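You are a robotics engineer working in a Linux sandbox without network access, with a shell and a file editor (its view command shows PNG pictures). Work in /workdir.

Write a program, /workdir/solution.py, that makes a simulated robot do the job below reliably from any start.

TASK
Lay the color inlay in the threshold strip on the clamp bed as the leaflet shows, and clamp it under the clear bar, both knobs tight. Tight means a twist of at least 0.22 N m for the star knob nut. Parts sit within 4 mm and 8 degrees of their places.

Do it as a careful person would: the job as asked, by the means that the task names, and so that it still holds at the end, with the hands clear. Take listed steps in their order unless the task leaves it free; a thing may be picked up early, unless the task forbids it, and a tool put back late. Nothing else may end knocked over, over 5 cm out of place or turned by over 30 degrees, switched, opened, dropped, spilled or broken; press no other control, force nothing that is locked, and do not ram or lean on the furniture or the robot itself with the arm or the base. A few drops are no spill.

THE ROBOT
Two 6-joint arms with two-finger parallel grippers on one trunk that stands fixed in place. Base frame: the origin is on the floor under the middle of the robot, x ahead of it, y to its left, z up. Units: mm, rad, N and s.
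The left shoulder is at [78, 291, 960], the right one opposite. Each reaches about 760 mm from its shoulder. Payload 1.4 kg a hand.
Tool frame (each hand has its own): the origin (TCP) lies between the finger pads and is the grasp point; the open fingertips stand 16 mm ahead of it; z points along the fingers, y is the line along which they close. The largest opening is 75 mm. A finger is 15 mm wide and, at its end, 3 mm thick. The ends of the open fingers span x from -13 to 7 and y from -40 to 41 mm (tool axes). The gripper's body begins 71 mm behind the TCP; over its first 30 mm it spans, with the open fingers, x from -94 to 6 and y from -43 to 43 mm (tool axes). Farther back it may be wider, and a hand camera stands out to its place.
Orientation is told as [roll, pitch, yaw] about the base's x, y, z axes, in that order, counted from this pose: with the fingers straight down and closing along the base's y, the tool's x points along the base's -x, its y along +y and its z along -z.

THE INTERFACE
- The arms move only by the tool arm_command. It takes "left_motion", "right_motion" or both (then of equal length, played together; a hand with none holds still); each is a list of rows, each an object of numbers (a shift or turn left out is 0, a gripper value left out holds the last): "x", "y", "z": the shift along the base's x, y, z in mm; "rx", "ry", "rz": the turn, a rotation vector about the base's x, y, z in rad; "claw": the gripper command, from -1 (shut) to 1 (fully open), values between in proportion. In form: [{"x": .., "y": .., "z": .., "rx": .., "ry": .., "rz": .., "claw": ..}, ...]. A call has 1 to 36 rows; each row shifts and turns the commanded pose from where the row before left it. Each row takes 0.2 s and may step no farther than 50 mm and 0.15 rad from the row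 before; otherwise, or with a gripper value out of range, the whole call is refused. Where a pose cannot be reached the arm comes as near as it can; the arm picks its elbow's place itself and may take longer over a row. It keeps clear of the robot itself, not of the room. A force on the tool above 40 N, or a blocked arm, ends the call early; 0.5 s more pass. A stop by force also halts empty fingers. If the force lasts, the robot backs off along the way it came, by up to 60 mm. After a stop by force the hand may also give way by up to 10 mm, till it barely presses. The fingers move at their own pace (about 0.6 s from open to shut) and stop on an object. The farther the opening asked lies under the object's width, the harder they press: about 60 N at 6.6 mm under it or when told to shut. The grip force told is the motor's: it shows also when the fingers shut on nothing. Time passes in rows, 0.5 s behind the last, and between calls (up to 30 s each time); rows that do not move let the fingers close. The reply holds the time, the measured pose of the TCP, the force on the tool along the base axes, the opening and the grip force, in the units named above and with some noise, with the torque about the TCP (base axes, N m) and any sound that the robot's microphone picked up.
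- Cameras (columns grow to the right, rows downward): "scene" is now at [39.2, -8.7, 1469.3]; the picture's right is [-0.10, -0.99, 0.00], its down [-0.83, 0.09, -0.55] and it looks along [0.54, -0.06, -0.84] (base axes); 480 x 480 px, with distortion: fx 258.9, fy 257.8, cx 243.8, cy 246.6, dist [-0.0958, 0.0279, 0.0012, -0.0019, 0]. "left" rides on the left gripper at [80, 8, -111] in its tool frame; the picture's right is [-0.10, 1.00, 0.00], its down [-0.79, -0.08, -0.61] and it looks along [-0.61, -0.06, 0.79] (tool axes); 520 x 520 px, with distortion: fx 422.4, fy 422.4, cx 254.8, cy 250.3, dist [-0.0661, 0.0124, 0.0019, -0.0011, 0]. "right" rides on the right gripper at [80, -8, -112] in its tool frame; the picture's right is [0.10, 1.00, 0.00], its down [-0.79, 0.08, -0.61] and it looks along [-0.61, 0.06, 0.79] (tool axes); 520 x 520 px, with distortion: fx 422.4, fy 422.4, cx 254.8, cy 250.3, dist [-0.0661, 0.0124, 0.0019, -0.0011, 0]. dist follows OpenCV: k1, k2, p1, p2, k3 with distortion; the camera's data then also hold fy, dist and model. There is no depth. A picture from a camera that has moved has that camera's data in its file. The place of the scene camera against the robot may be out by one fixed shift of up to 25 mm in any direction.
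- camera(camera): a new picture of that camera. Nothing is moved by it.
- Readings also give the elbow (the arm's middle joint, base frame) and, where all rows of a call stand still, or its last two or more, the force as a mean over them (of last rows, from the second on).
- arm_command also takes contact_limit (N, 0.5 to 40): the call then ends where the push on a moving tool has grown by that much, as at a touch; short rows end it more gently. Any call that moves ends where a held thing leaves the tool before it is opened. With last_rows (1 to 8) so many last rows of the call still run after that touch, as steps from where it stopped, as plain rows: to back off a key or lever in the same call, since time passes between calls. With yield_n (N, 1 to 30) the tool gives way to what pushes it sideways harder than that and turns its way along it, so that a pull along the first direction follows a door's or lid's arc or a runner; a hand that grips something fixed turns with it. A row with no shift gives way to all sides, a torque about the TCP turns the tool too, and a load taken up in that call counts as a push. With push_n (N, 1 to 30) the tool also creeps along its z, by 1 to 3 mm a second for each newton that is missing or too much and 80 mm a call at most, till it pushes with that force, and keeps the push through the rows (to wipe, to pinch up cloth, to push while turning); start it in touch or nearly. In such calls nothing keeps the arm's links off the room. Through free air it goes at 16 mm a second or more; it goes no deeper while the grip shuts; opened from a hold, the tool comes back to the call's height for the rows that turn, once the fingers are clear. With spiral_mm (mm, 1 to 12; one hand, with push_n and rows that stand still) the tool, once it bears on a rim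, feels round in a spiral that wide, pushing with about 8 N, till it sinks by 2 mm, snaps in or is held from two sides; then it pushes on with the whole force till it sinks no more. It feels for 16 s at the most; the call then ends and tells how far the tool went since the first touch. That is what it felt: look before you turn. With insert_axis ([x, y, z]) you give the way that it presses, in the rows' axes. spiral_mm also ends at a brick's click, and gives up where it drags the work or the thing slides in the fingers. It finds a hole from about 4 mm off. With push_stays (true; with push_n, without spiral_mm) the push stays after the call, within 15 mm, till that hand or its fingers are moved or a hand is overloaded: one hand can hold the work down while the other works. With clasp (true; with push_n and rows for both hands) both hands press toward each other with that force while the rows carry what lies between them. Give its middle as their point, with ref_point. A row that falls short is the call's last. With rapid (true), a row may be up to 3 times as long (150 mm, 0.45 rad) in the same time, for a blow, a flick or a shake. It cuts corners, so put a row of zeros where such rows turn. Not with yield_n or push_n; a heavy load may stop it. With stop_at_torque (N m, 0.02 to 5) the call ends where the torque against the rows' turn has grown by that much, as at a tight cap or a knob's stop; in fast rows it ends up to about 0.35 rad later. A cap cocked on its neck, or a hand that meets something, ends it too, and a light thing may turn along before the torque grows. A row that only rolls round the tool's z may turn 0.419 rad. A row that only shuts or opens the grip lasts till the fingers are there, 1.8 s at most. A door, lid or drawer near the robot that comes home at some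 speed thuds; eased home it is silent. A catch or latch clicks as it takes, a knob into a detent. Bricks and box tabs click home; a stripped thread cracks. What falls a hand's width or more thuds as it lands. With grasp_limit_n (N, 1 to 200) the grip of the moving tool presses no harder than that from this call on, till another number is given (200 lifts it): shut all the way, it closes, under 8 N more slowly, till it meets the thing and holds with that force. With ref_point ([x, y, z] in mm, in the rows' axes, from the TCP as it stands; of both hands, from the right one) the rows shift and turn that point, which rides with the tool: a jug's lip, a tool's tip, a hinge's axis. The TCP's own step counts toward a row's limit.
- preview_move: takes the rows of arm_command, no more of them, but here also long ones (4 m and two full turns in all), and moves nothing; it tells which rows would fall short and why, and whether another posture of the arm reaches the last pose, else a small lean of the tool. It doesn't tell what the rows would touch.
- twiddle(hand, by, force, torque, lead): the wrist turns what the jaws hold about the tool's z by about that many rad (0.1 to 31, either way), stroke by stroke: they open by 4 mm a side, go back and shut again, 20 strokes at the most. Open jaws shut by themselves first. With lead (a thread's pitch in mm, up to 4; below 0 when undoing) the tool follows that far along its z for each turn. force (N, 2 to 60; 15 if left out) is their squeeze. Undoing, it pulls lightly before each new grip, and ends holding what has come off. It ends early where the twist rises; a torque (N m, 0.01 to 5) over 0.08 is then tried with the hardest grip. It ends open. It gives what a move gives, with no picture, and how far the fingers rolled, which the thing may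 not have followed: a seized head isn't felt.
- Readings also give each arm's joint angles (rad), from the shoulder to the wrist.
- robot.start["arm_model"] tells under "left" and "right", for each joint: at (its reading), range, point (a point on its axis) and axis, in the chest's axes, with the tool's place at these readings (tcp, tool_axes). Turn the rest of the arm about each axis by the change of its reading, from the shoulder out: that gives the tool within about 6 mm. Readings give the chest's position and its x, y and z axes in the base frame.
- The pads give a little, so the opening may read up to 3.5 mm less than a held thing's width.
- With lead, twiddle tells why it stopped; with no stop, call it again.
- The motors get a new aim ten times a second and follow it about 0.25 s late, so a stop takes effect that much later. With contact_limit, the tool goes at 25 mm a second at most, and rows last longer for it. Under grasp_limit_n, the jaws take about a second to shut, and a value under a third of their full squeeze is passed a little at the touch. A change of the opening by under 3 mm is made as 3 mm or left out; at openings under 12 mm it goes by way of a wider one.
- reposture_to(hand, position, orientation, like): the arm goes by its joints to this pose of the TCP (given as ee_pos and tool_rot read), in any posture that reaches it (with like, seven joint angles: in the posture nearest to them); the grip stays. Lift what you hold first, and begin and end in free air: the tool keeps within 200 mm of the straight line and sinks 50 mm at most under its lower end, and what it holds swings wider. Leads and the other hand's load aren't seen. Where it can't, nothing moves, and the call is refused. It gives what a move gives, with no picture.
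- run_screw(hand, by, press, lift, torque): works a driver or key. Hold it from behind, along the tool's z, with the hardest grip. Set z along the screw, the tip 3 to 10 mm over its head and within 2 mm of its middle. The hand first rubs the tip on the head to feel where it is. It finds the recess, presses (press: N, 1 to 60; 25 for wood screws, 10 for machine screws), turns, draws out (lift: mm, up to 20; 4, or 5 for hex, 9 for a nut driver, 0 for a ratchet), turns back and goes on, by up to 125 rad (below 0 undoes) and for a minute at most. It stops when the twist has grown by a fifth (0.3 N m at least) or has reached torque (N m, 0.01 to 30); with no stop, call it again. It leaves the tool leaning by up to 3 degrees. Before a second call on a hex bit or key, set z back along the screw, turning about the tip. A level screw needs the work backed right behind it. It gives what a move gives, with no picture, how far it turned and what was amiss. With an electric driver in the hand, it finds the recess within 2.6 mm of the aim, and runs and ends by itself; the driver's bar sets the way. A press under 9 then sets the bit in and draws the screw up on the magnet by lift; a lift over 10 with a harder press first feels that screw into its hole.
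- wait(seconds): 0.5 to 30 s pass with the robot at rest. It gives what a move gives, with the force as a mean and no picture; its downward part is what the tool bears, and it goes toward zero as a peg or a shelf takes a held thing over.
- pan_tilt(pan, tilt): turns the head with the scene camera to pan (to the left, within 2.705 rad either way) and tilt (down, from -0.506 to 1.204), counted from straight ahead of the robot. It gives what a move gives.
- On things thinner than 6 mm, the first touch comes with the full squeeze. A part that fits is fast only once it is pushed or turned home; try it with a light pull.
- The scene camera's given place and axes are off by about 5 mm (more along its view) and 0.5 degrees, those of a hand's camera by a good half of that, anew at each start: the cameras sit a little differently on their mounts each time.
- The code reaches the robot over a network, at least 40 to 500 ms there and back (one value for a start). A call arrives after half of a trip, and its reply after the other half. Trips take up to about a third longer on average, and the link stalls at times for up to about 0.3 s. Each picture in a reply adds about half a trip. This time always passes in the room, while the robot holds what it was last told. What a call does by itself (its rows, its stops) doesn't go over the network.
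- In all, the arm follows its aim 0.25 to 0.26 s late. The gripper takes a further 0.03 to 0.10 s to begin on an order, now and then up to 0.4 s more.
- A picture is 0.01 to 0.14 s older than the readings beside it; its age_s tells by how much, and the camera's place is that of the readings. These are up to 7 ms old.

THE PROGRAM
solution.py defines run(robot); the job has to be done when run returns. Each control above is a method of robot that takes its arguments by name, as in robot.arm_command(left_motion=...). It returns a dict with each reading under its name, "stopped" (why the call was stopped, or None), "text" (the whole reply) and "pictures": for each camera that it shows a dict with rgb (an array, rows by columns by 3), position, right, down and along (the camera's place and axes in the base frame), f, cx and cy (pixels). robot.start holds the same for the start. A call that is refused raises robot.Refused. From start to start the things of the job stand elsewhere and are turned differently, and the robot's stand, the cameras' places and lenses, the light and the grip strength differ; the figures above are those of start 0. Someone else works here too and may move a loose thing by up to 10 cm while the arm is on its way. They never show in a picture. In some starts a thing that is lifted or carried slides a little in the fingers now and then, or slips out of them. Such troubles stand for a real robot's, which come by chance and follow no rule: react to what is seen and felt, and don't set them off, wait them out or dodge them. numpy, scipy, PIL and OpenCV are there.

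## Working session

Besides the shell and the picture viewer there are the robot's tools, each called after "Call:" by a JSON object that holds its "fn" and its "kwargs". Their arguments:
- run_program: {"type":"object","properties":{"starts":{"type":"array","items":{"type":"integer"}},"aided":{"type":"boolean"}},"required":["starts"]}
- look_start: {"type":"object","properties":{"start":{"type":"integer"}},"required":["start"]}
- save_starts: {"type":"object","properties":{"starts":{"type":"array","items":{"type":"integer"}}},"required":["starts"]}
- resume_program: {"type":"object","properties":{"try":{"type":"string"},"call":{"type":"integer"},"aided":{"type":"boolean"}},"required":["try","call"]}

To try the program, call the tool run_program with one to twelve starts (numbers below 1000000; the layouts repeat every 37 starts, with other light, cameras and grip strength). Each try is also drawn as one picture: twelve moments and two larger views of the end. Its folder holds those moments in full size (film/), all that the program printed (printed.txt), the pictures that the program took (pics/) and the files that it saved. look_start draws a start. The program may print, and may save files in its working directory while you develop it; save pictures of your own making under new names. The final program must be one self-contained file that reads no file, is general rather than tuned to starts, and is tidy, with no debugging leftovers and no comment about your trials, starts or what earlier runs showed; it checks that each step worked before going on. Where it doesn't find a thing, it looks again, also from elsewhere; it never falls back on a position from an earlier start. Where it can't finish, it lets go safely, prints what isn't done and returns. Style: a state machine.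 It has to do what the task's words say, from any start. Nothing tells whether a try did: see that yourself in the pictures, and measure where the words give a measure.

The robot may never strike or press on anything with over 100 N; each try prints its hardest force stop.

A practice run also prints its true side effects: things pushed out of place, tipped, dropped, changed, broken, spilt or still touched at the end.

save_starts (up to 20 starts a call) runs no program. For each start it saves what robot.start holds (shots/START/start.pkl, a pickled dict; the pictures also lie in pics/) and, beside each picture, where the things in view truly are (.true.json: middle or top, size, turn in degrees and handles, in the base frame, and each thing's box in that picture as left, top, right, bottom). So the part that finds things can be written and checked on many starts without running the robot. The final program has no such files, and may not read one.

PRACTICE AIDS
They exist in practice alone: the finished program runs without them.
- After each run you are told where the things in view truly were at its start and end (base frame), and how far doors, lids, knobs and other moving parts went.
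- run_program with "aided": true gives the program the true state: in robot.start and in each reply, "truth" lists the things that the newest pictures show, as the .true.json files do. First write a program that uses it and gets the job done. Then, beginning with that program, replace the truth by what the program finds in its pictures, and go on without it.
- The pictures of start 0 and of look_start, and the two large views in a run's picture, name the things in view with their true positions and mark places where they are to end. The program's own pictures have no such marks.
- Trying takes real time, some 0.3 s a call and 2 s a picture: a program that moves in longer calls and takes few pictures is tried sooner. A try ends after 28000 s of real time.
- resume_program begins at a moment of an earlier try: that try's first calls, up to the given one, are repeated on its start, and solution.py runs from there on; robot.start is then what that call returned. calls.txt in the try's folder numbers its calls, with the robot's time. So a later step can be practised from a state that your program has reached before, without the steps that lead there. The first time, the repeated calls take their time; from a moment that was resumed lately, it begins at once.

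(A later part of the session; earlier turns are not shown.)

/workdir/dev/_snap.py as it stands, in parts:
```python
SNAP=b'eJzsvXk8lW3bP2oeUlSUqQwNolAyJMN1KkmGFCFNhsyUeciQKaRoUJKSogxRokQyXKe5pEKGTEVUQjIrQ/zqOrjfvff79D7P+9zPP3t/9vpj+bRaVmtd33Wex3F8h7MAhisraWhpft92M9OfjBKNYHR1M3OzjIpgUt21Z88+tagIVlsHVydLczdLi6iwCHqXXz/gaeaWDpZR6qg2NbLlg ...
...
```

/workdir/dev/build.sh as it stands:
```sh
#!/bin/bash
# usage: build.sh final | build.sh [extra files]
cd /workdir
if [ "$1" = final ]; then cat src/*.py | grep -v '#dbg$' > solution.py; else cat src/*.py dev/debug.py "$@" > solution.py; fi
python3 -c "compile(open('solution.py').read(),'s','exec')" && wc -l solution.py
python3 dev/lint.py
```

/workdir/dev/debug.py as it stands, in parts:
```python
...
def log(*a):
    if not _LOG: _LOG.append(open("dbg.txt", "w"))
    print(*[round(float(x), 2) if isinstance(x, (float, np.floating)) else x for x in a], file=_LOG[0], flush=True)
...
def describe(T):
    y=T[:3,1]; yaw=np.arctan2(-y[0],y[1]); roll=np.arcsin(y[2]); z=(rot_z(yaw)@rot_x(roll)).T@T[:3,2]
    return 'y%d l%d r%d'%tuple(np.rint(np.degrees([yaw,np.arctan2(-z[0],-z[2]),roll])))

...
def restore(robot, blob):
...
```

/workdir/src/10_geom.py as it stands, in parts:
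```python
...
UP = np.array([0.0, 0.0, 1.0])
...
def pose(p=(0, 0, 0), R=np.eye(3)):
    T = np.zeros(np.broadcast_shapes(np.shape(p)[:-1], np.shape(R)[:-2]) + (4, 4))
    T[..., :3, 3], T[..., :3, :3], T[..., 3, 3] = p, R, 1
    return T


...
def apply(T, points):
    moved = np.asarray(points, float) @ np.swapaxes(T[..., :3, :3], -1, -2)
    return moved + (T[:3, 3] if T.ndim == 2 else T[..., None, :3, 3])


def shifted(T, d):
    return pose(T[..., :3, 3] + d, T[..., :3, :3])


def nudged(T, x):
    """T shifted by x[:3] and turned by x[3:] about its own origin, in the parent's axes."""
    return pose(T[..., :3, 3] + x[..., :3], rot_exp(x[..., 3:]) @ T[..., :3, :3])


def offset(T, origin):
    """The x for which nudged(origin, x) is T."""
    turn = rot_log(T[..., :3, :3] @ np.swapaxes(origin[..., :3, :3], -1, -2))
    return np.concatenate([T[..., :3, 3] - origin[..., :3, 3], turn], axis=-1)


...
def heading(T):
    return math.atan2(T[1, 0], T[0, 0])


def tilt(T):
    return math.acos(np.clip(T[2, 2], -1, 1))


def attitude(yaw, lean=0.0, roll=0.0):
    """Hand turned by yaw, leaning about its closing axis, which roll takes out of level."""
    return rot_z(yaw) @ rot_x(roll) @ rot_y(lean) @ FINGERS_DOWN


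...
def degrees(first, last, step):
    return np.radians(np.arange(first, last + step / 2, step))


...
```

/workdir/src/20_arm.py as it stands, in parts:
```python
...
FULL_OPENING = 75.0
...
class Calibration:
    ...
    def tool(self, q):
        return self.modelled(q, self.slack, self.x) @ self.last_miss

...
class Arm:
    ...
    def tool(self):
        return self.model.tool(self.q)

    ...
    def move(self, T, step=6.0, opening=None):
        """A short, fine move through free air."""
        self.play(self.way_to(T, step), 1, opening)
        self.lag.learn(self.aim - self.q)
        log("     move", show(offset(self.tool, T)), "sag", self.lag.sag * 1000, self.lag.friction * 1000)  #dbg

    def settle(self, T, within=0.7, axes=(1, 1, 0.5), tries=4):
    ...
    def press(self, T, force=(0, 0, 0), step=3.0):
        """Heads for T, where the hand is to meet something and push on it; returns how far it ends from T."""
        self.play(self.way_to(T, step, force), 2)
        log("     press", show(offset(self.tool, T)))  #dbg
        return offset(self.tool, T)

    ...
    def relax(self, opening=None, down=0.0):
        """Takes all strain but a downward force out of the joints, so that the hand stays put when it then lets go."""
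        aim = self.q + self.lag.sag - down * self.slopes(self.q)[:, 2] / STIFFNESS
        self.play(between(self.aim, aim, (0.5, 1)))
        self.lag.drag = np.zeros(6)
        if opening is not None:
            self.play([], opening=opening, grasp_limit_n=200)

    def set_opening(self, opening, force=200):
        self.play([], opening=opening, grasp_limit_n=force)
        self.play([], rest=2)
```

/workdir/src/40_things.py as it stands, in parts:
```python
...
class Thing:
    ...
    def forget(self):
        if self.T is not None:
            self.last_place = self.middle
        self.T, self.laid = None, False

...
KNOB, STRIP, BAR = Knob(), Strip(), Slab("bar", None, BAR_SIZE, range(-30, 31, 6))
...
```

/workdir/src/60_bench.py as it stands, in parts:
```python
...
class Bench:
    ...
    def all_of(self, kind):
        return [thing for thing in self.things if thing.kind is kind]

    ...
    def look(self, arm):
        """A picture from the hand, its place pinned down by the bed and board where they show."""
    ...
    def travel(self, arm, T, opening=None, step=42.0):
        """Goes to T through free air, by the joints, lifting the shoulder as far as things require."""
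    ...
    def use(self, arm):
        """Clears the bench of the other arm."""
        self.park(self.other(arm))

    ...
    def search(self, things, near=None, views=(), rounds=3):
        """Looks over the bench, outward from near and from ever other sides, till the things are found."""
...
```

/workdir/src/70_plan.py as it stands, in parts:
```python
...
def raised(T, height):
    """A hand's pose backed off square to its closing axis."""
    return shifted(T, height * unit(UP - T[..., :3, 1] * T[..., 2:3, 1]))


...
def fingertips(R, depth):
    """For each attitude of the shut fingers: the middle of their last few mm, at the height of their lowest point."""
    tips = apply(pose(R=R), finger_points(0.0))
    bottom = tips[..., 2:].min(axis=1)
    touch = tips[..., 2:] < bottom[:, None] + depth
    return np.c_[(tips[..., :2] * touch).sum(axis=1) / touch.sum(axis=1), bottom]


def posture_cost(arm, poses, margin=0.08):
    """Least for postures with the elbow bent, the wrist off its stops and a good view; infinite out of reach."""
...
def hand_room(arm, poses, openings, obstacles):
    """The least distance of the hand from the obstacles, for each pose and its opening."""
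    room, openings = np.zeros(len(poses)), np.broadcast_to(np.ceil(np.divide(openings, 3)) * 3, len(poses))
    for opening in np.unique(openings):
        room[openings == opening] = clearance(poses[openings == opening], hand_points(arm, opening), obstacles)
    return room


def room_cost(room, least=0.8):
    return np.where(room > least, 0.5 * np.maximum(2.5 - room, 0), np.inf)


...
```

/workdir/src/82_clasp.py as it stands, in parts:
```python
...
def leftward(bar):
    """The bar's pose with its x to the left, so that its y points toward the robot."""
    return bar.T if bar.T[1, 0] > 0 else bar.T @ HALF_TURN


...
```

```bash
cd /workdir && cat src/80_work.py
```

```text
# ----------------------------------------------------------------- handling

STRIP_PLACE = shifted(ACROSS, BED_TOP * UP)
BAR_PLACE = shifted(STRIP_PLACE, (GROOVE_FLOOR + PIECE_HEIGHT) * UP)
KEPT_DOWN = 1.3


def screwed(T, angle):
    """A knob's pose after turning it down its thread by an angle, or by each of several."""
    return T @ pose(np.multiply.outer(angle, -UP * PITCH / math.tau), rot_z(-angle))


def flush(kind, in_hand):
    """The pose in the hand that a thing takes if the pads square it up."""
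    jaw = max(kind.jaws, key=lambda jaw: abs(in_hand[1, :3] @ jaw.axis))
    axis = in_hand[:3, :3] @ jaw.axis
    grip = apply(inverse(in_hand), 12 * UP) * (1, 0, 1) if kind.long else jaw.centre
    R = rot_exp(np.cross(axis, (0, np.sign(axis[1]), 0))) @ in_hand[:3, :3]
    return pose(apply(in_hand, grip) * (1, 0, 1) - R @ grip, R)


class Worker:
    """The single acts of the job: taking a thing, putting it down, laying it in its place."""

    def __init__(self, bench):
        self.bench = bench
        self.strip = bench.all_of(STRIP)[0]

    def place_of(self, kind, place):
        if kind is KNOB:
            return pose((0, STUD_PLACE * (1 - 2 * place), STUD_TOP))
        return self.strip.T @ kind.seats[place] if kind in PIECES else STRIP_PLACE if kind is STRIP else BAR_PLACE

    def remeasure(self, thing, view):
        """Fits a resting thing anew in a picture; it is forgotten if it is not there.

        A small part is recognised afresh, unless the way that it was thought to lie suits the picture better.
        """
        kind, before, covers = thing.kind, thing.T, self.bench.covers([thing])
        self.bench.notice(view, thing)
        if kind.long:
            thing.forget()
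            thing.T = refit_slab([view], kind, before, covers, 14, 0.6)
        elif not thing.laid:
            old, *new = (best_fit([view], kind, [T], resting_doubt(kind, T), covers, 5) for T in (before, thing.T) if T is not None)
            log("  refit", old.share, old.count, show(offset(old.T, before)), [(round(fit.share, 2), fit.count) for fit in new])  #dbg
            if old.count > 15 and old.share > (new[0].share + 0.1 if new else 0.5):
                thing.T = old.T

    def grasp(self, planner):
        """Looks closely at the thing and closes a hand on it. Returns the plan that was followed."""
        bench, thing, looked = self.bench, planner.thing, None
        for _ in range(4):
            plan = planner.pick(looked)
            if plan is None:
                if not thing.laid:
                    self.drag_clear(thing)
                raise Setback(f"no grip on the {thing.kind.name} is in reach")
            arm = plan.arm
            log("plan", thing.kind.name, arm.name, plan.cost, describe(plan.T), plan.T[:3, 3], plan.opening)  #dbg
            if looked is arm and np.all(np.less(distance(raised(plan.T, 45), arm.tool), (30, 0.35))):
                break
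            bench.use(arm)
            bench.travel(arm, raised(plan.T, 45), FULL_OPENING)
            self.remeasure(thing, bench.look(arm))
            if thing.T is None:
                planner.tried.append(plan.T)
                raise Setback(f"the {thing.kind.name} is not where it was")
            looked = arm
        planner.tried.append(plan.T)
        arm.move(raised(plan.T, 17), 10, plan.opening)
        arm.settle(raised(plan.T, 11), 1.5)
        if np.linalg.norm(arm.press(plan.T, step=4)[:3]) > 1.3:
            arm.press(plan.T)
        arm.relax()
        if offset(arm.tool, plan.T)[2] > 2:
            arm.press(shifted(plan.T, -UP))
        log("  at grip", show(offset(arm.tool, plan.T)))  #dbg
        arm.set_opening(0, thing.kind.force)
        log("  closed", arm.opening, show(offset(arm.tool, plan.T)))  #dbg
        if not max(6, plan.opening - (50 if thing.kind.long else 28)) < arm.opening < plan.opening - 3:
            self.release(arm, plan.opening)
            raise Setback(f"the grip on the {thing.kind.name} missed")
        return plan

    def take(self, planner):
        """Grips and lifts the thing. Returns the arm that holds it."""
        bench, thing, plan = self.bench, planner.thing, self.grasp(planner)
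        arm, unswung = plan.arm, inverse(plan.arm.tool) @ thing.T
        arm.held, arm.in_hand = thing, inverse(arm.tool) @ plan.swung
        if thing.kind.long:
            arm.lag.load_changed()
        arm.move(shifted(arm.tool, (36 if thing.kind.long else 30) * UP))
        self.fit_held(arm, [bench.look(arm)], [unswung, flush(thing.kind, arm.in_hand)], 0.25 if thing.kind is BAR else 0.45)
        return arm

    def fit_held(self, arm, views, others=(), least_share=0.45):
        """Measures how the held thing sits in the hand, starting from how it last did and from some other poses."""
        thing, kind, starts = arm.held, arm.held.kind, [arm.in_hand, *others]
        turn = 0.02 if kind.long else 2.5 / kind.radius
        doubt = in_axes(arm.tool[:3, :3], spread(2.5, 1.5, 2, turn / 3, turn / 2, turn / 2))
        fit = best_fit(views, kind, arm.tool @ np.array(starts), doubt, self.bench.covers([thing]), 10)
        if fit.share < 0.7 and not kind.long:
            x, z, dip = grid((0, -4, 4), (0, 4), np.radians((0, -12, 12, -25, 25)))
            slid = pose(np.c_[x, 0 * x, z + 12], rot_y(dip)) @ pose(-12 * UP) @ arm.in_hand
            other = best_fit(views, kind, arm.tool @ slid, doubt, self.bench.covers([thing]), 6)
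            fit = other if other.share > fit.share + 0.15 else fit
        log("  held", fit.share, fit.count, "moved", show(offset(inverse(arm.tool) @ fit.T, arm.in_hand)), "opening", arm.opening)  #dbg
        if arm.opening < 6 or fit.share < least_share:
            raise Setback(f"the {kind.name} does not sit in the hand as it should")
        thing.T, arm.in_hand = fit.T, inverse(arm.tool) @ fit.T

    def release(self, arm, opening=None, rise=40):
        """Opens the fingers a little and draws the hand up."""
        self.bench.carry(arm)
        if arm.held and arm.held.kind.long:
            arm.lag.unload()
        arm.relax(down=KEPT_DOWN * bool(arm.held))
        arm.set_opening(arm.opening + 11 if opening is None else opening)
        arm.held = None
        arm.move(raised(arm.tool, rise), 8)
        arm.play([], 3, FULL_OPENING)

    def back_off(self, arm):
        """Draws a hand up from where it was stopped; what it has lost is forgotten, and what is stuck is let go."""
        arm.play([], 2)
        self.bench.carry(arm)
        if arm.held and arm.opening < 6:
            arm.held.forget()
            arm.held = None
            arm.lag.unload()
        T = arm.tool
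        if not arm.held:
            if T[2, 3] < STUD_TOP + 40 and arm.opening < FULL_OPENING - 5:
                self.release(arm)
            elif T[2, 3] < STUD_TOP:
                arm.move(raised(T, 30), 8)
        elif arm.model.joints(shifted(T, 25 * UP))[1] and arm.press(shifted(T, 25 * UP))[2] < -14:
            arm.press(T)
            self.release(arm)

    def put_aside(self, arm, planner):
        """Puts the held thing down at the board's front, as upright as the hand can turn it.

        A long thing that touches down with one end is pressed on, so that it swivels level in the grip.
        """
        bench, thing = self.bench, arm.held
        cost, poses = planner.staging(arm, arm.in_hand[None])
        if not np.isfinite(cost[0]):
            raise Setback(f"there is no place to put the {thing.kind.name} down")
        log("stage", cost[0], describe(poses[0]), poses[0][:3, 3], np.degrees(tilt(poses[0] @ arm.in_hand)))  #dbg
        bench.use(arm)
        bench.travel(arm, shifted(poses[0], 25 * UP))
        bench.look(arm)
        arm.move(shifted(poses[0], 10 * UP))
        arm.press(shifted(poses[0], -UP), -0.5 * UP)
        flat = shifted(poses[0], (6 - apply(poses[0], finger_points(arm.opening))[:, 2].min()) * UP)
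        if thing.kind.long and flat[2, 3] < poses[0][2, 3] - 10 and arm.model.joints(flat, 0.02)[1]:
            arm.press(flat, step=5)
            arm.in_hand = inverse(flat) @ pose(thing.T[:3, 3] * (1, 1, 0), rot_z(heading(thing.T)))
        self.release(arm)
        self.remeasure(thing, bench.look(arm))

    def set_down(self, arm):
        """Lowers the held thing over the front of the board till it touches, and lets go."""
        with contextlib.suppress(Setback):
            self.bench.travel(arm, pose((STAGE[0][0], arm.tool[1, 3], STUD_TOP + 60), arm.tool[:3, :3]))
        with contextlib.suppress(Setback):
            while arm.tool[2, 3] > TABLE and arm.press(shifted(arm.tool, -12 * UP))[2] < 5:
                pass
        self.release(arm)

    def hand_at(self, arm, T, height=0.0):
        return shifted(T, np.multiply.outer(height, UP)) @ inverse(arm.in_hand)

    def post_observer(self, arm, point):
        """Brings the other hand to where its camera sees a point near the busy one. Returns the hands that look."""
        bench, other = self.bench, self.bench.other(arm)
        T = bench.vantage(other, point, 220, None, 0.6, arm)
        if T is None:
            return [arm]
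        bench.travel(other, T, FULL_OPENING)
        return [arm, other]

    def lay_slab(self, arm, goal, clear):
        """Brings the strip or the bar over its pins or studs, lines it up under both cameras and lowers it."""
        bench, thing = self.bench, arm.held
        spare = -drooping(arm.in_hand, thing.kind.corners)[:, 2].min() * np.array([1, 0.5, 0])
        hovers = self.hand_at(arm, goal, STUD_TOP + 12 - goal[2, 3] + spare)
        bench.travel(arm, hovers[np.argmax(arm.model.joints(hovers, 0.02)[1] | (spare <= 0))])
        ends = np.outer((1, -1), (thing.kind.size[0] / 2 - 18, 0, 0))
        lookers = self.post_observer(arm, np.array([0, arm.side * ends[0, 0], goal[2, 3] + clear + 15]))
        slid = [arm.in_hand @ pose((slide, 0, 0)) for slide in range(-72, 73, 8)]
        dipped = [arm.in_hand @ inverse(grip) @ pose(R=rot_y(dip)) @ grip for dip in np.radians((-9, -6, -3, 3, 6, 9))
                  for grip in [pose(-inverse(arm.in_hand)[:3, 3] * (1, 0, 0))]]
        self.fit_held(arm, [bench.look(looker) for looker in lookers], [*slid, *dipped, flush(thing.kind, arm.in_hand)])

        def height():
            bench.carry(arm)
            log("  ends", apply(inverse(goal) @ thing.T, ends).ravel())  #dbg
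            return apply(thing.T, ends)[:, 2].max() - goal[2, 3]

        turns = np.linspace(0, 2 * math.tau, 20)
        rattle = np.c_[np.c_[np.cos(turns), np.sin(turns)] * 1.5 * np.sin(turns / 4)[:, None] ** 2, np.full(20, -2.0)]
        for aside in [(0, 0), (0, 0), (0, 3), (0, -3), (2, 0), (-2, 0), (0, 6), (0, -6)]:
            aim = shifted(goal, (*aside, 0))
            arm.move(self.hand_at(arm, aim, clear + 6))
            self.fit_held(arm, [bench.look(looker) for looker in lookers])
            log("  over", show(offset(thing.T, goal)))  #dbg
            arm.settle(self.hand_at(arm, aim, clear + 3), 0.6)
            arm.press(self.hand_at(arm, aim, clear - 7), -UP)
            if height() < clear - 3:
                arm.follow(self.hand_at(arm, aim, np.maximum(np.linspace(clear - 7, 7 - clear, 20), 0)), rattle, 2)
                self.fit_held(arm, [bench.look(looker) for looker in lookers])
                if height() < max(3, clear - 7):
                    self.release(arm)
                    thing.T = STRIP_PLACE if thing is self.strip else goal
                    return
        raise Setback(f"the {thing.kind.name} does not go down in its place")

    def tamp(self, point, force, drag=None):
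        """Presses down on a point with shut fingers, which may then drag it along. Returns how far above it they bore."""
        bench, ways = self.bench, []
        R = attitude(*grid(degrees(-180, 165, 15), degrees(-42, 42, 14), degrees(-45, 45, 15)))
        poses = pose(point - fingertips(R, 1.0), R)
        for arm in bench.arms:
            cost = np.maximum(posture_cost(arm, poses), posture_cost(arm, shifted(poses, 45 * UP)))
            cost += room_cost(hand_room(arm, shifted(poses, 5 * UP), 0, bench.obstacles()))
            ways.append((cost.min(), arm, poses[cost.argmin()]))
        cost, arm, T = min(ways, key=lambda way: way[0])
        if not np.isfinite(cost):
            raise Setback("no finger reaches there")
        bench.use(arm)
        bench.travel(arm, shifted(T, 45 * UP), FULL_OPENING)
        bench.look(arm)
        arm.set_opening(0, 30)
        arm.move(shifted(T, 24 * UP))
        height = arm.press(T, -force * UP)[2]
        if drag is not None:
            arm.press(shifted(T, drag), -force * UP)
        arm.relax()
        arm.move(shifted(arm.tool, 40 * UP), 8)
        arm.play([], 3, FULL_OPENING)
        log("  tamped", point, describe(T), height)  #dbg
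        return height

    def drag_clear(self, thing):
        """Draws a thing that no grip can get round into the open."""
        ways = 25 * rot_z(degrees(0, 330, 30))[:, :, 0]
        obstacles = [(BED, np.eye(4)), *self.bench.bodies([thing])]
        room = clearance(shifted(thing.T, ways + 2 * UP), thing.kind.surface, obstacles) - 0.05 * ways[:, 0]
        top = apply(thing.T, thing.kind.crowns[(thing.kind.rests[:, 2] @ thing.T[2, :3]).argmax()])
        self.tamp(top, 6 if thing.kind.long else 2, ways[room.argmax()])
        thing.forget()

    def bar_is_seated(self, bar):
        """Whether the bar lies round its studs and flat on the pieces, by a look at both ends, and if in doubt by feel."""
        bench, ends = self.bench, np.outer((1, -1), (STUD_PLACE, 0, 0))
        views = [bench.look_at(bench.nearest_arm(end), end, 220, None, 0.6) for end in apply(BAR_PLACE, ends)]
        views, covers = [view for view in views if view], bench.covers([bar])
        starts = [BAR_PLACE @ pose((a + b) / 2 * UP, rot_y((b - a) / (2 * STUD_PLACE)))
                  for a, b in itertools.product((0, 6, 12, 19), repeat=2)]
        fit = best_fit(views, BAR, starts, spread(2, 2, 2, 0.015, 0.01, 0.01), covers, 8)
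        off = abs(apply(fit.T, ends) - apply(BAR_PLACE, ends)).max()
        log("  bar", fit.share, fit.count, (apply(fit.T, ends) - apply(BAR_PLACE, ends)).ravel())  #dbg
        seated = fit.share > 0.45 and off < 2.5
        if not seated and best_fit(views, BAR, [BAR_PLACE], spread(1, 1, 1, 0.003, 0.003, 0.003), covers, 3).share > 0.25:
            seated = all([-6 < self.tamp(point, 3) < 2.5 for point in apply(BAR_PLACE, 0.7 * ends + BAR_SIZE[2] * UP)])
        bar.T = BAR_PLACE if seated else fit.T
        return seated

    def start_knob(self, arm, goal):
        """Sets a knob on its stud and gives it one stroke, till a light pull shows that the thread has it."""
        bench, knob = self.bench, arm.held
        bench.travel(arm, self.hand_at(arm, goal, HOVER))
        for aside in [(0, 0), (0, 0), (2.5, 0), (-2.5, 0), (0, 2.5), (0, -2.5)]:
            aim = shifted(goal, (*aside, 0))
            arm.move(self.hand_at(arm, aim, 9))
            self.fit_held(arm, [bench.look(arm)])
            arm.settle(self.hand_at(arm, aim, 3))
            if arm.press(self.hand_at(arm, aim, -1), -2 * UP)[2] > 5:
                raise Setback("something is in the way of the knob")
            turns = np.linspace(0, STROKE, 25)
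            turns = turns[np.cumprod(arm.model.joints(self.hand_at(arm, screwed(aim, turns)), 0.02)[1] | (turns < 0.5)) > 0]
            arm.follow(self.hand_at(arm, screwed(aim, turns), -1), -2 * UP)
            T = arm.tool
            if arm.press(T, 3 * UP)[2] < 4:
                arm.press(T)
                self.release(arm, rise=HOVER)
                knob.T = screwed(goal, turns[-1])
                return
            arm.follow(self.hand_at(arm, aim @ pose(R=rot_z(-turns[::-1])), 9))
        raise Setback("the knob does not take its thread")

    def knob_is_on(self, view, knob):
        """Whether the knob that was let go shows upright on its stud; if it does, its turn is taken from the picture."""
        fit = best_fit([view], KNOB, screwed(knob.T, np.radians((0, -15, 15))), spread(1, 1, 1, 0.01, 0.01, 0.2),
                       self.bench.covers([knob]), 6)
        log("  knob", fit.share, fit.count, show(offset(fit.T, knob.T)))  #dbg
        if fit.share < 0.4:
            return False
        knob.T = screwed(knob.T, -offset(fit.T, knob.T)[5])
        return True

    def fit_inlay(self, view):
        """Fits the strip and the pieces in it as one body, so that they agree with this picture."""
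        bench, parts = self.bench, [self.strip] + self.bench.inlaid()
        outlines = [(part.in_strip, thing_outline(part.kind, part.T, bench.covers([part]))) for part in parts]

        def outline(view, eye, reach):
            for M, own in outlines:
                for points, tangents, out, likeness in own(view, apply(inverse(M), eye), reach):
                    yield apply(M, points), tangents @ M[:3, :3].T, out @ M[:3, :3].T, likeness

        starts = [(self.strip.T, narrowing(8)), *((shifted(STRIP_PLACE, (0, y, 0)), (4, 2, 2)) for y in (-1.5, 0, 1.5))]
        doubt = spread(0.7, 0.7, 0.3, 0.002, 0.002, 0.005)
        fit = max((fit_edges([view], T, outline, doubt, reaches, STRIP_PLACE) for T, reaches in starts), key=lambda fit: fit.count)
        log("  inlay", fit.share, fit.count, show(offset(fit.T, STRIP_PLACE)))  #dbg
        if fit.share > 0.5:
            for part in parts:
                part.T = fit.T @ part.in_strip
        return fit

    def lay_piece(self, arm, goal):
        """Sets a piece into the groove by feel, and lets go once a picture shows it between the walls.

        It comes down tipped, a little aside and inward of its seat, so that its near edge is sure to
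        enter. That edge is drawn against its wall, the piece is levelled and slid out to its neighbour.
        Where the fingers lean so far that their heels straddle the inlay, those are kept over its middle.
        """
        bench, piece, kind = self.bench, arm.held, arm.held.kind
        seat = inverse(self.strip.T) @ goal
        inward, slides = inward_of(seat), np.arange(-2, 12, 0.25)
        ends = [(solid, self.strip.T) for solid in STRIP.solids[3:]]
        ends += [(laid.kind.solids[0], self.strip.T @ laid.in_strip) for laid in bench.inlaid()]
        room = clearance(self.strip.T @ shifted(seat, np.outer(slides, inward)), kind.rim, ends)
        gap, home, snug = slides[np.minimum(room, 4).argmax()], slides[(room > 0).argmax()], room.max() < 4
        near_side, heel = -np.sign(goal[0, 1]), apply(inverse(arm.in_hand), HEEL)
        outward, to_wall = -self.strip.T[:3, :3] @ inward, near_side * goal[:3, 1]
        swivel = -1 / heel[0] if heel[2] < PIECE_HEIGHT + 6 else 0.0

        def hand(height, aside, slide, tip=math.radians(4.5)):
            across = -near_side * aside
            T = pose((kind.slant * across, across, height), rot_z(swivel * across) @ rot_x(-near_side * tip))
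            return self.hand_at(arm, self.strip.T @ shifted(seat, slide * inward) @ T)

        log("  gap", gap, home, room.max(), heel)  #dbg
        bench.travel(arm, hand(40, 2.5, gap))
        for aside, along in ((2.5, 0), (2.5, 0), (1.5, 1), (3.5, -1), (1.0, 1.8), (2.5, -1.8), (2.0, 0)):
            arm.move(hand(18, aside, gap + along))
            view = bench.look(arm)
            self.fit_inlay(view)
            self.fit_held(arm, [view])
            arm.settle(hand(16, aside, gap + along), 0.8 if snug else 1.5)
            if not snug:
                arm.settle(hand(7, aside, gap + along), 1.0)
            if arm.press(hand(1, aside, gap + along), -1.0 * UP)[2] > 5:
                continue
            arm.press(hand(1.2, -0.5, gap + along), 1.6 * to_wall - 0.7 * UP)
            if snug:
                arm.press(hand(0.4, -0.5, gap + along, math.radians(1)), 1.7 * to_wall - UP)
            arm.press(hand(0, -0.5, gap + along, 0), 0.8 * to_wall - 1.8 * UP)
            for push in (1.6, 2.8):
                arm.press(hand(0, 0, gap if snug else home, 0), push * outward * (not snug) - UP)
                arm.relax(down=KEPT_DOWN)
                self.fit_inlay(bench.look(arm))
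                off = apply(inverse(self.strip.T), piece.T[:3, 3]) - seat[:3, 3]
                log("  set", off @ inward, off)  #dbg
                if snug or off @ inward < 1.6 or abs(off[1]) > 1.5:
                    break
            piece.gap = off @ inward
            if abs(off[1]) < 1.5 and off[2] < 3 and -3 < piece.gap < gap + 2:
                return self.release(arm)
        raise Setback(f"the {kind.name} does not go into the groove")

    def slide(self, piece, gap):
        """Slides a laid piece along the groove, with those in its way, till it has the gap. Returns the arm."""
        arm, way = self.grasp(Planner(self.bench, piece, piece.T)).arm, gap - piece.gap
        along, start = np.sign(way) * self.strip.T[:3, :3] @ inward_of(piece.seat), arm.tool
        for force in (0.0, 0.3, 0.6, 1.0, 1.6, 2.4):
            if arm.press(shifted(start, abs(way) * along), force * along + 0.2 * UP)[:3] @ along > -0.7:
                break
        piece.gap = gap
        self.release(arm)
        return arm

    def shows_seated(self, piece, view):
        """Whether a piece looks like lying in its seat, and no more like riding on either rim."""
        inward, covers, fits = inward_of(piece.seat), self.bench.covers([piece]), []
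        seat, doubt = self.strip.T @ piece.seat, spread(0.4, 2, 0.15, 0.003, 0.003, 0.02)
        for side, slide, aside in [*itertools.product([0], (0, 2.5, 5), [0]), *itertools.product((1, -1), (0, 4), (1.2, 3, 5, 8))]:
            T = self.strip.T @ shifted(piece.seat, slide * inward) @ pose((0, side * aside, 1.5 * abs(side)), rot_x(0.1 * side))
            fit = fit_edges([view], T, thing_outline(piece.kind, T, covers), doubt, (3, 2, 2))
            aside = apply(inverse(seat), fit.T[:3, 3])[1]
            possible = side * aside > 0.3 if side else abs(aside) < 1.2
            fits.append((fit.count * fit.share * possible, fit))
        (worth, seated), (riding, _) = (max(some, key=lambda found: found[0]) for some in (fits[:3], fits[3:]))
        piece.gap = (seated.T[:3, 3] - seat[:3, 3]) @ self.strip.T[:3, :3] @ inward
        log("  lies", seated.share, seated.count, "ratio", riding / (worth + 1e-6), "slide", piece.gap)  #dbg
        return seated.share > 0.6 and riding < 1.22 * worth and piece.gap > -1.8

    def piece_is_seated(self, piece, view):
        """Whether the piece shows in its seat in this picture, or else in one from the front, where riding shows best."""
        if self.shows_seated(piece, view):
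            return True
        view = self.bench.look_at(self.bench.nearest_arm(piece.middle), piece.middle, 190, 0.0, 0.55)
        return bool(view and self.fit_inlay(view) and self.shows_seated(piece, view))

    def check_piece(self, arm, piece):
        """Whether a piece that was just let go lies in its seat; those outward of it can be no farther from theirs."""
        piece.T, view = self.strip.T @ piece.in_strip, self.bench.look(arm)
        self.fit_inlay(view)
        if not self.piece_is_seated(piece, view):
            return False
        for other in self.bench.inlaid():
            if other.seat[0, 3] / piece.seat[0, 3] > 1:
                other.gap = min(other.gap, piece.gap)
            other.T = self.strip.T @ other.in_strip
        return True
```

```bash
cd /workdir && cat > dev/x_exp.py <<'EOF'

# practice only: single strokes on the bar with its true place logged
def truth_bar(bench):
    r=bench.robot.camera(camera="scene")
    return [(t["centre"],t["yaw"],t["tilt"]) for t in r.get("truth",[]) if t["name"].startswith("clear")]
def plan_stroke(bench,bar,first,last,touch=False):
    yaws, rolls = degrees(-180, 165, 15), degrees(0, 70, 5)
    R = attitude(yaws[:, None], 0.0, rolls); best=(np.inf,)
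    for arm in bench.arms:
        ends = [pose(point - fingertips(R.reshape(-1,3,3),1.0).reshape(*R.shape[:2],3), R) for point in (first, last)]
        costs = [posture_cost(arm, poses) + 3 * rolls for poses in ends]
        for cost, poses, obstacles in zip(costs, ends, (bench.obstacles([bar]*touch), bench.obstacles([bar]))):
            if (can := np.isfinite(cost)).any():
                cost[can] += room_cost(hand_room(arm, shifted(poses[can], 3 * UP), 0, obstacles))
        total = costs[0].min(axis=1) + costs[1].min(axis=1)
        if total.min()<best[0]:
            yaw=total.argmin(); best=(total.min(),arm,*(poses[yaw, cost[yaw].argmin()] for poses, cost in zip(ends, costs)))
    return best
def stroke(bench,bar,first,last,down,every=10,watch=2):
    cost,*rest=plan_stroke(bench,bar,np.array(first,float),np.array(last,float),True)
    if not rest: log("NO WAY",first,last); return
    arm,A,B=rest
    log("STROKE",np.array(first),np.array(last),down,cost,arm.name,describe(A),describe(B),truth_bar(bench))
    bench.use(arm); bench.travel(arm, raised(A, 60), FULL_OPENING); bench.look(arm)
    arm.set_opening(0,30); arm.settle(shifted(A,14*UP),1.5); arm.press(A,-down*UP)
    x=offset(B,A); n=2+int(np.linalg.norm(x[:2])/every)
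    for k,T in enumerate(nudged(A,np.outer(np.linspace(0,1,n)[1:],x))):
        arm.press(T,-down*UP,4)
        if k%watch==watch-1 or k==n-2: log("       WATCH tip",arm.tool[:3,3]+fingertips(arm.tool[None,:3,:3],1.0)[0],truth_bar(bench))
    arm.relax(); arm.move(shifted(arm.tool,50*UP),8); log("   after",truth_bar(bench))
    bar.forget(); bench.search([bar],bar.last_place); log("   found",bar.middle,np.degrees(heading(bar.T)),np.degrees(tilt(bar.T)))
def on_bar(bar,along,across=0,up=12): return apply(leftward(bar),(along,across,up))
def run(robot):
    job,state=restore(robot,SNAP); b=job.bench; bar=b.all_of(BAR)[0]
    try: experiment(job,b,bar)
    except Exception: log(__import__("traceback").format_exc())
EOF
cat > dev/_e.py <<'EOF'
def experiment(job,b,bar):
    p=on_bar(bar,-20,6); stroke(b,bar,p,p*(1,1,0)+(-45,0,12),4)
    p=on_bar(bar,-60,0); stroke(b,bar,p,p+(0,60,0),4)
EOF
dev/build.sh dev/_snap.py dev/x_exp.py dev/_e.py >/dev/null
```

```text
(no output)
```

Call:
{"fn": "resume_program", "kwargs": {"try": "040_start44", "call": 775, "aided": true}}

```text
start 44: the program ran to its end; ended at 1825 s after 46 calls; force stops 0; side effects: none; picture: runs/042_start44/film.png
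truly, at the start (base frame, mm): grooved threshold strip middle [402.0, -93.0, 758.0], turned -90.0 degrees; blue inlay piece middle [562.0, 280.0, 758.0], turned -82.0 degrees; blue inlay piece middle [580.0, -313.0, 758.0], turned -89.0 degrees; brown inlay piece middle [375.0, -295.0, 752.0], turned -105.0 degrees; brown inlay piece middle [545.0, -248.0, 758.0], turned 173.0 degrees; green inlay piece middle [403.0, -352.0, 758.0], turned 98.0 degrees; green inlay piece middle [472.0, 206.0, 758.0], turned 55.0 degrees; pink inlay piece middle [419.0, 371.0, 758.0], turned -177.0 degrees; pink inlay piece middle [472.0, 269.0, 758.0], turned 112.0 degrees; black inlay piece middle [567.0, 390.0, 753.0], turned -4.0 degrees; black inlay piece middle [649.0, -291.0, 758.0], turned -127.0 degrees; clear pressure bar middle [729.0, -85.0, 754.0], turned -77.0 degrees; star knob nut middle [617.0, 303.0, 763.0], turned -93.0 degrees; star knob nut middle [579.0, -389.0, 763.0], turned 59.0 degrees
truly, at the end (base frame, mm): grooved threshold strip middle [567.0, -19.0, 778.0], turned -90.0 degrees; blue inlay piece middle [567.0, -8.0, 787.0], turned 90.0 degrees; blue inlay piece middle [567.0, -32.0, 787.0], turned 90.0 degrees; brown inlay piece middle [567.0, -56.0, 787.0], turned -90.0 degrees; brown inlay piece middle [567.0, 18.0, 787.0], turned 90.0 degrees; green inlay piece middle [567.0, -80.0, 787.0], turned -90.0 degrees; green inlay piece middle [566.0, 42.0, 787.0], turned 90.0 degrees; pink inlay piece middle [567.0, -104.0, 787.0], turned -90.0 degrees; pink inlay piece middle [567.0, 65.0, 787.0], turned -90.0 degrees; black inlay piece middle [567.0, 86.0, 787.0], turned 90.0 degrees; black inlay piece middle [567.0, -125.0, 787.0], turned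 -90.0 degrees; clear pressure bar middle [736.0, -46.0, 746.0], turned -87.0 degrees; star knob nut middle [617.0, 303.0, 763.0], turned -93.0 degrees; star knob nut middle [579.0, -389.0, 763.0], turned 59.0 degrees; inlay clamp bed middle [567.0, -20.0, 782.0], turned -90.0 degrees; inlay parts board middle [547.0, -20.0, 746.0], turned -90.0 degrees
```

```bash
cd /workdir && grep -v -E "^     (move|press)" $(ls -d runs/* | tail -1)/dbg.txt | cut -c1-200 | head -130
```

```text
STROKE [162.8 -86.1   8.5] [117.8 -86.1  12. ] 4 6.49 right y-90 l0 r45 y-90 l0 r35 [([730.0, -85.0, 754.0], -77.0, 9)]
look 0 right (1.0, 37) at [109.8 -81.9  71.3] moved [ 1.3 -0.4  1.6  0.1 -0.2 -0. ]
       WATCH tip [146.3 -88.7   6. ] [([723.0, -89.0, 755.0], -85.0, 3)]
       WATCH tip [122.9 -93.   -1.8] [([724.0, -89.0, 746.0], -89.0, 0)]
       WATCH tip [113.2 -93.7  -1.6] [([724.0, -89.0, 746.0], -89.0, 0)]
   after [([724.0, -89.0, 746.0], -89.0, 0)]
look 1 right (0.99, 196) at [-50.2 -64.5 192.3] moved [-0.1  0.4  0.   0.  -0.   0. ]
slab bar 1.71 1.57 [150. -72.]
  way 1 1.0 138 0.16 [158.6 -69.5 -11.8] 0.0
  way 2 0.64 163 1.53 [152.7 -65.8  -6.2] 17.32
   found [158.6 -69.5  -5.8] 91.5 0.0
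STROKE [ 160.2 -129.5    0.2] [160.2 -69.5   0.2] 4 7.53 right y-90 l0 r40 y-90 l0 r45 [([724.0, -89.0, 746.0], -89.0, 0)]
look 2 right (1.0, 40) at [ 111.3 -124.7   66.6] moved [ 0.6 -0.2  0.3  0.  -0.1 -0. ]
       WATCH tip [ 160.3 -126.2   -2.6] [([730.0, -86.0, 746.0], -88.0, 0)]
       WATCH tip [ 161.3 -108.9   -2.7] [([733.0, -70.0, 746.0], -87.0, 0)]
       WATCH tip [160.4 -91.2  -3.2] [([733.0, -53.0, 746.0], -88.0, 0)]
       WATCH tip [161.9 -83.1  -3.1] [([735.0, -46.0, 746.0], -87.0, 0)]
   after [([736.0, -46.0, 746.0], -87.0, 0)]
look 3 right (0.98, 191) at [-50.4 -65.3 192.4] moved [-0.2  0.4 -0.2  0.1  0.   0. ]
slab bar 1.56 1.61 [159. -27.]
  way 1 0.98 213 0.07 [170.5 -25.9 -11.8] 0.03
  way 2 0.58 148 3.84 [161.5 -23.3  -5.9] 7.66
   found [170.5 -25.9  -5.8] 92.76 0.03
```

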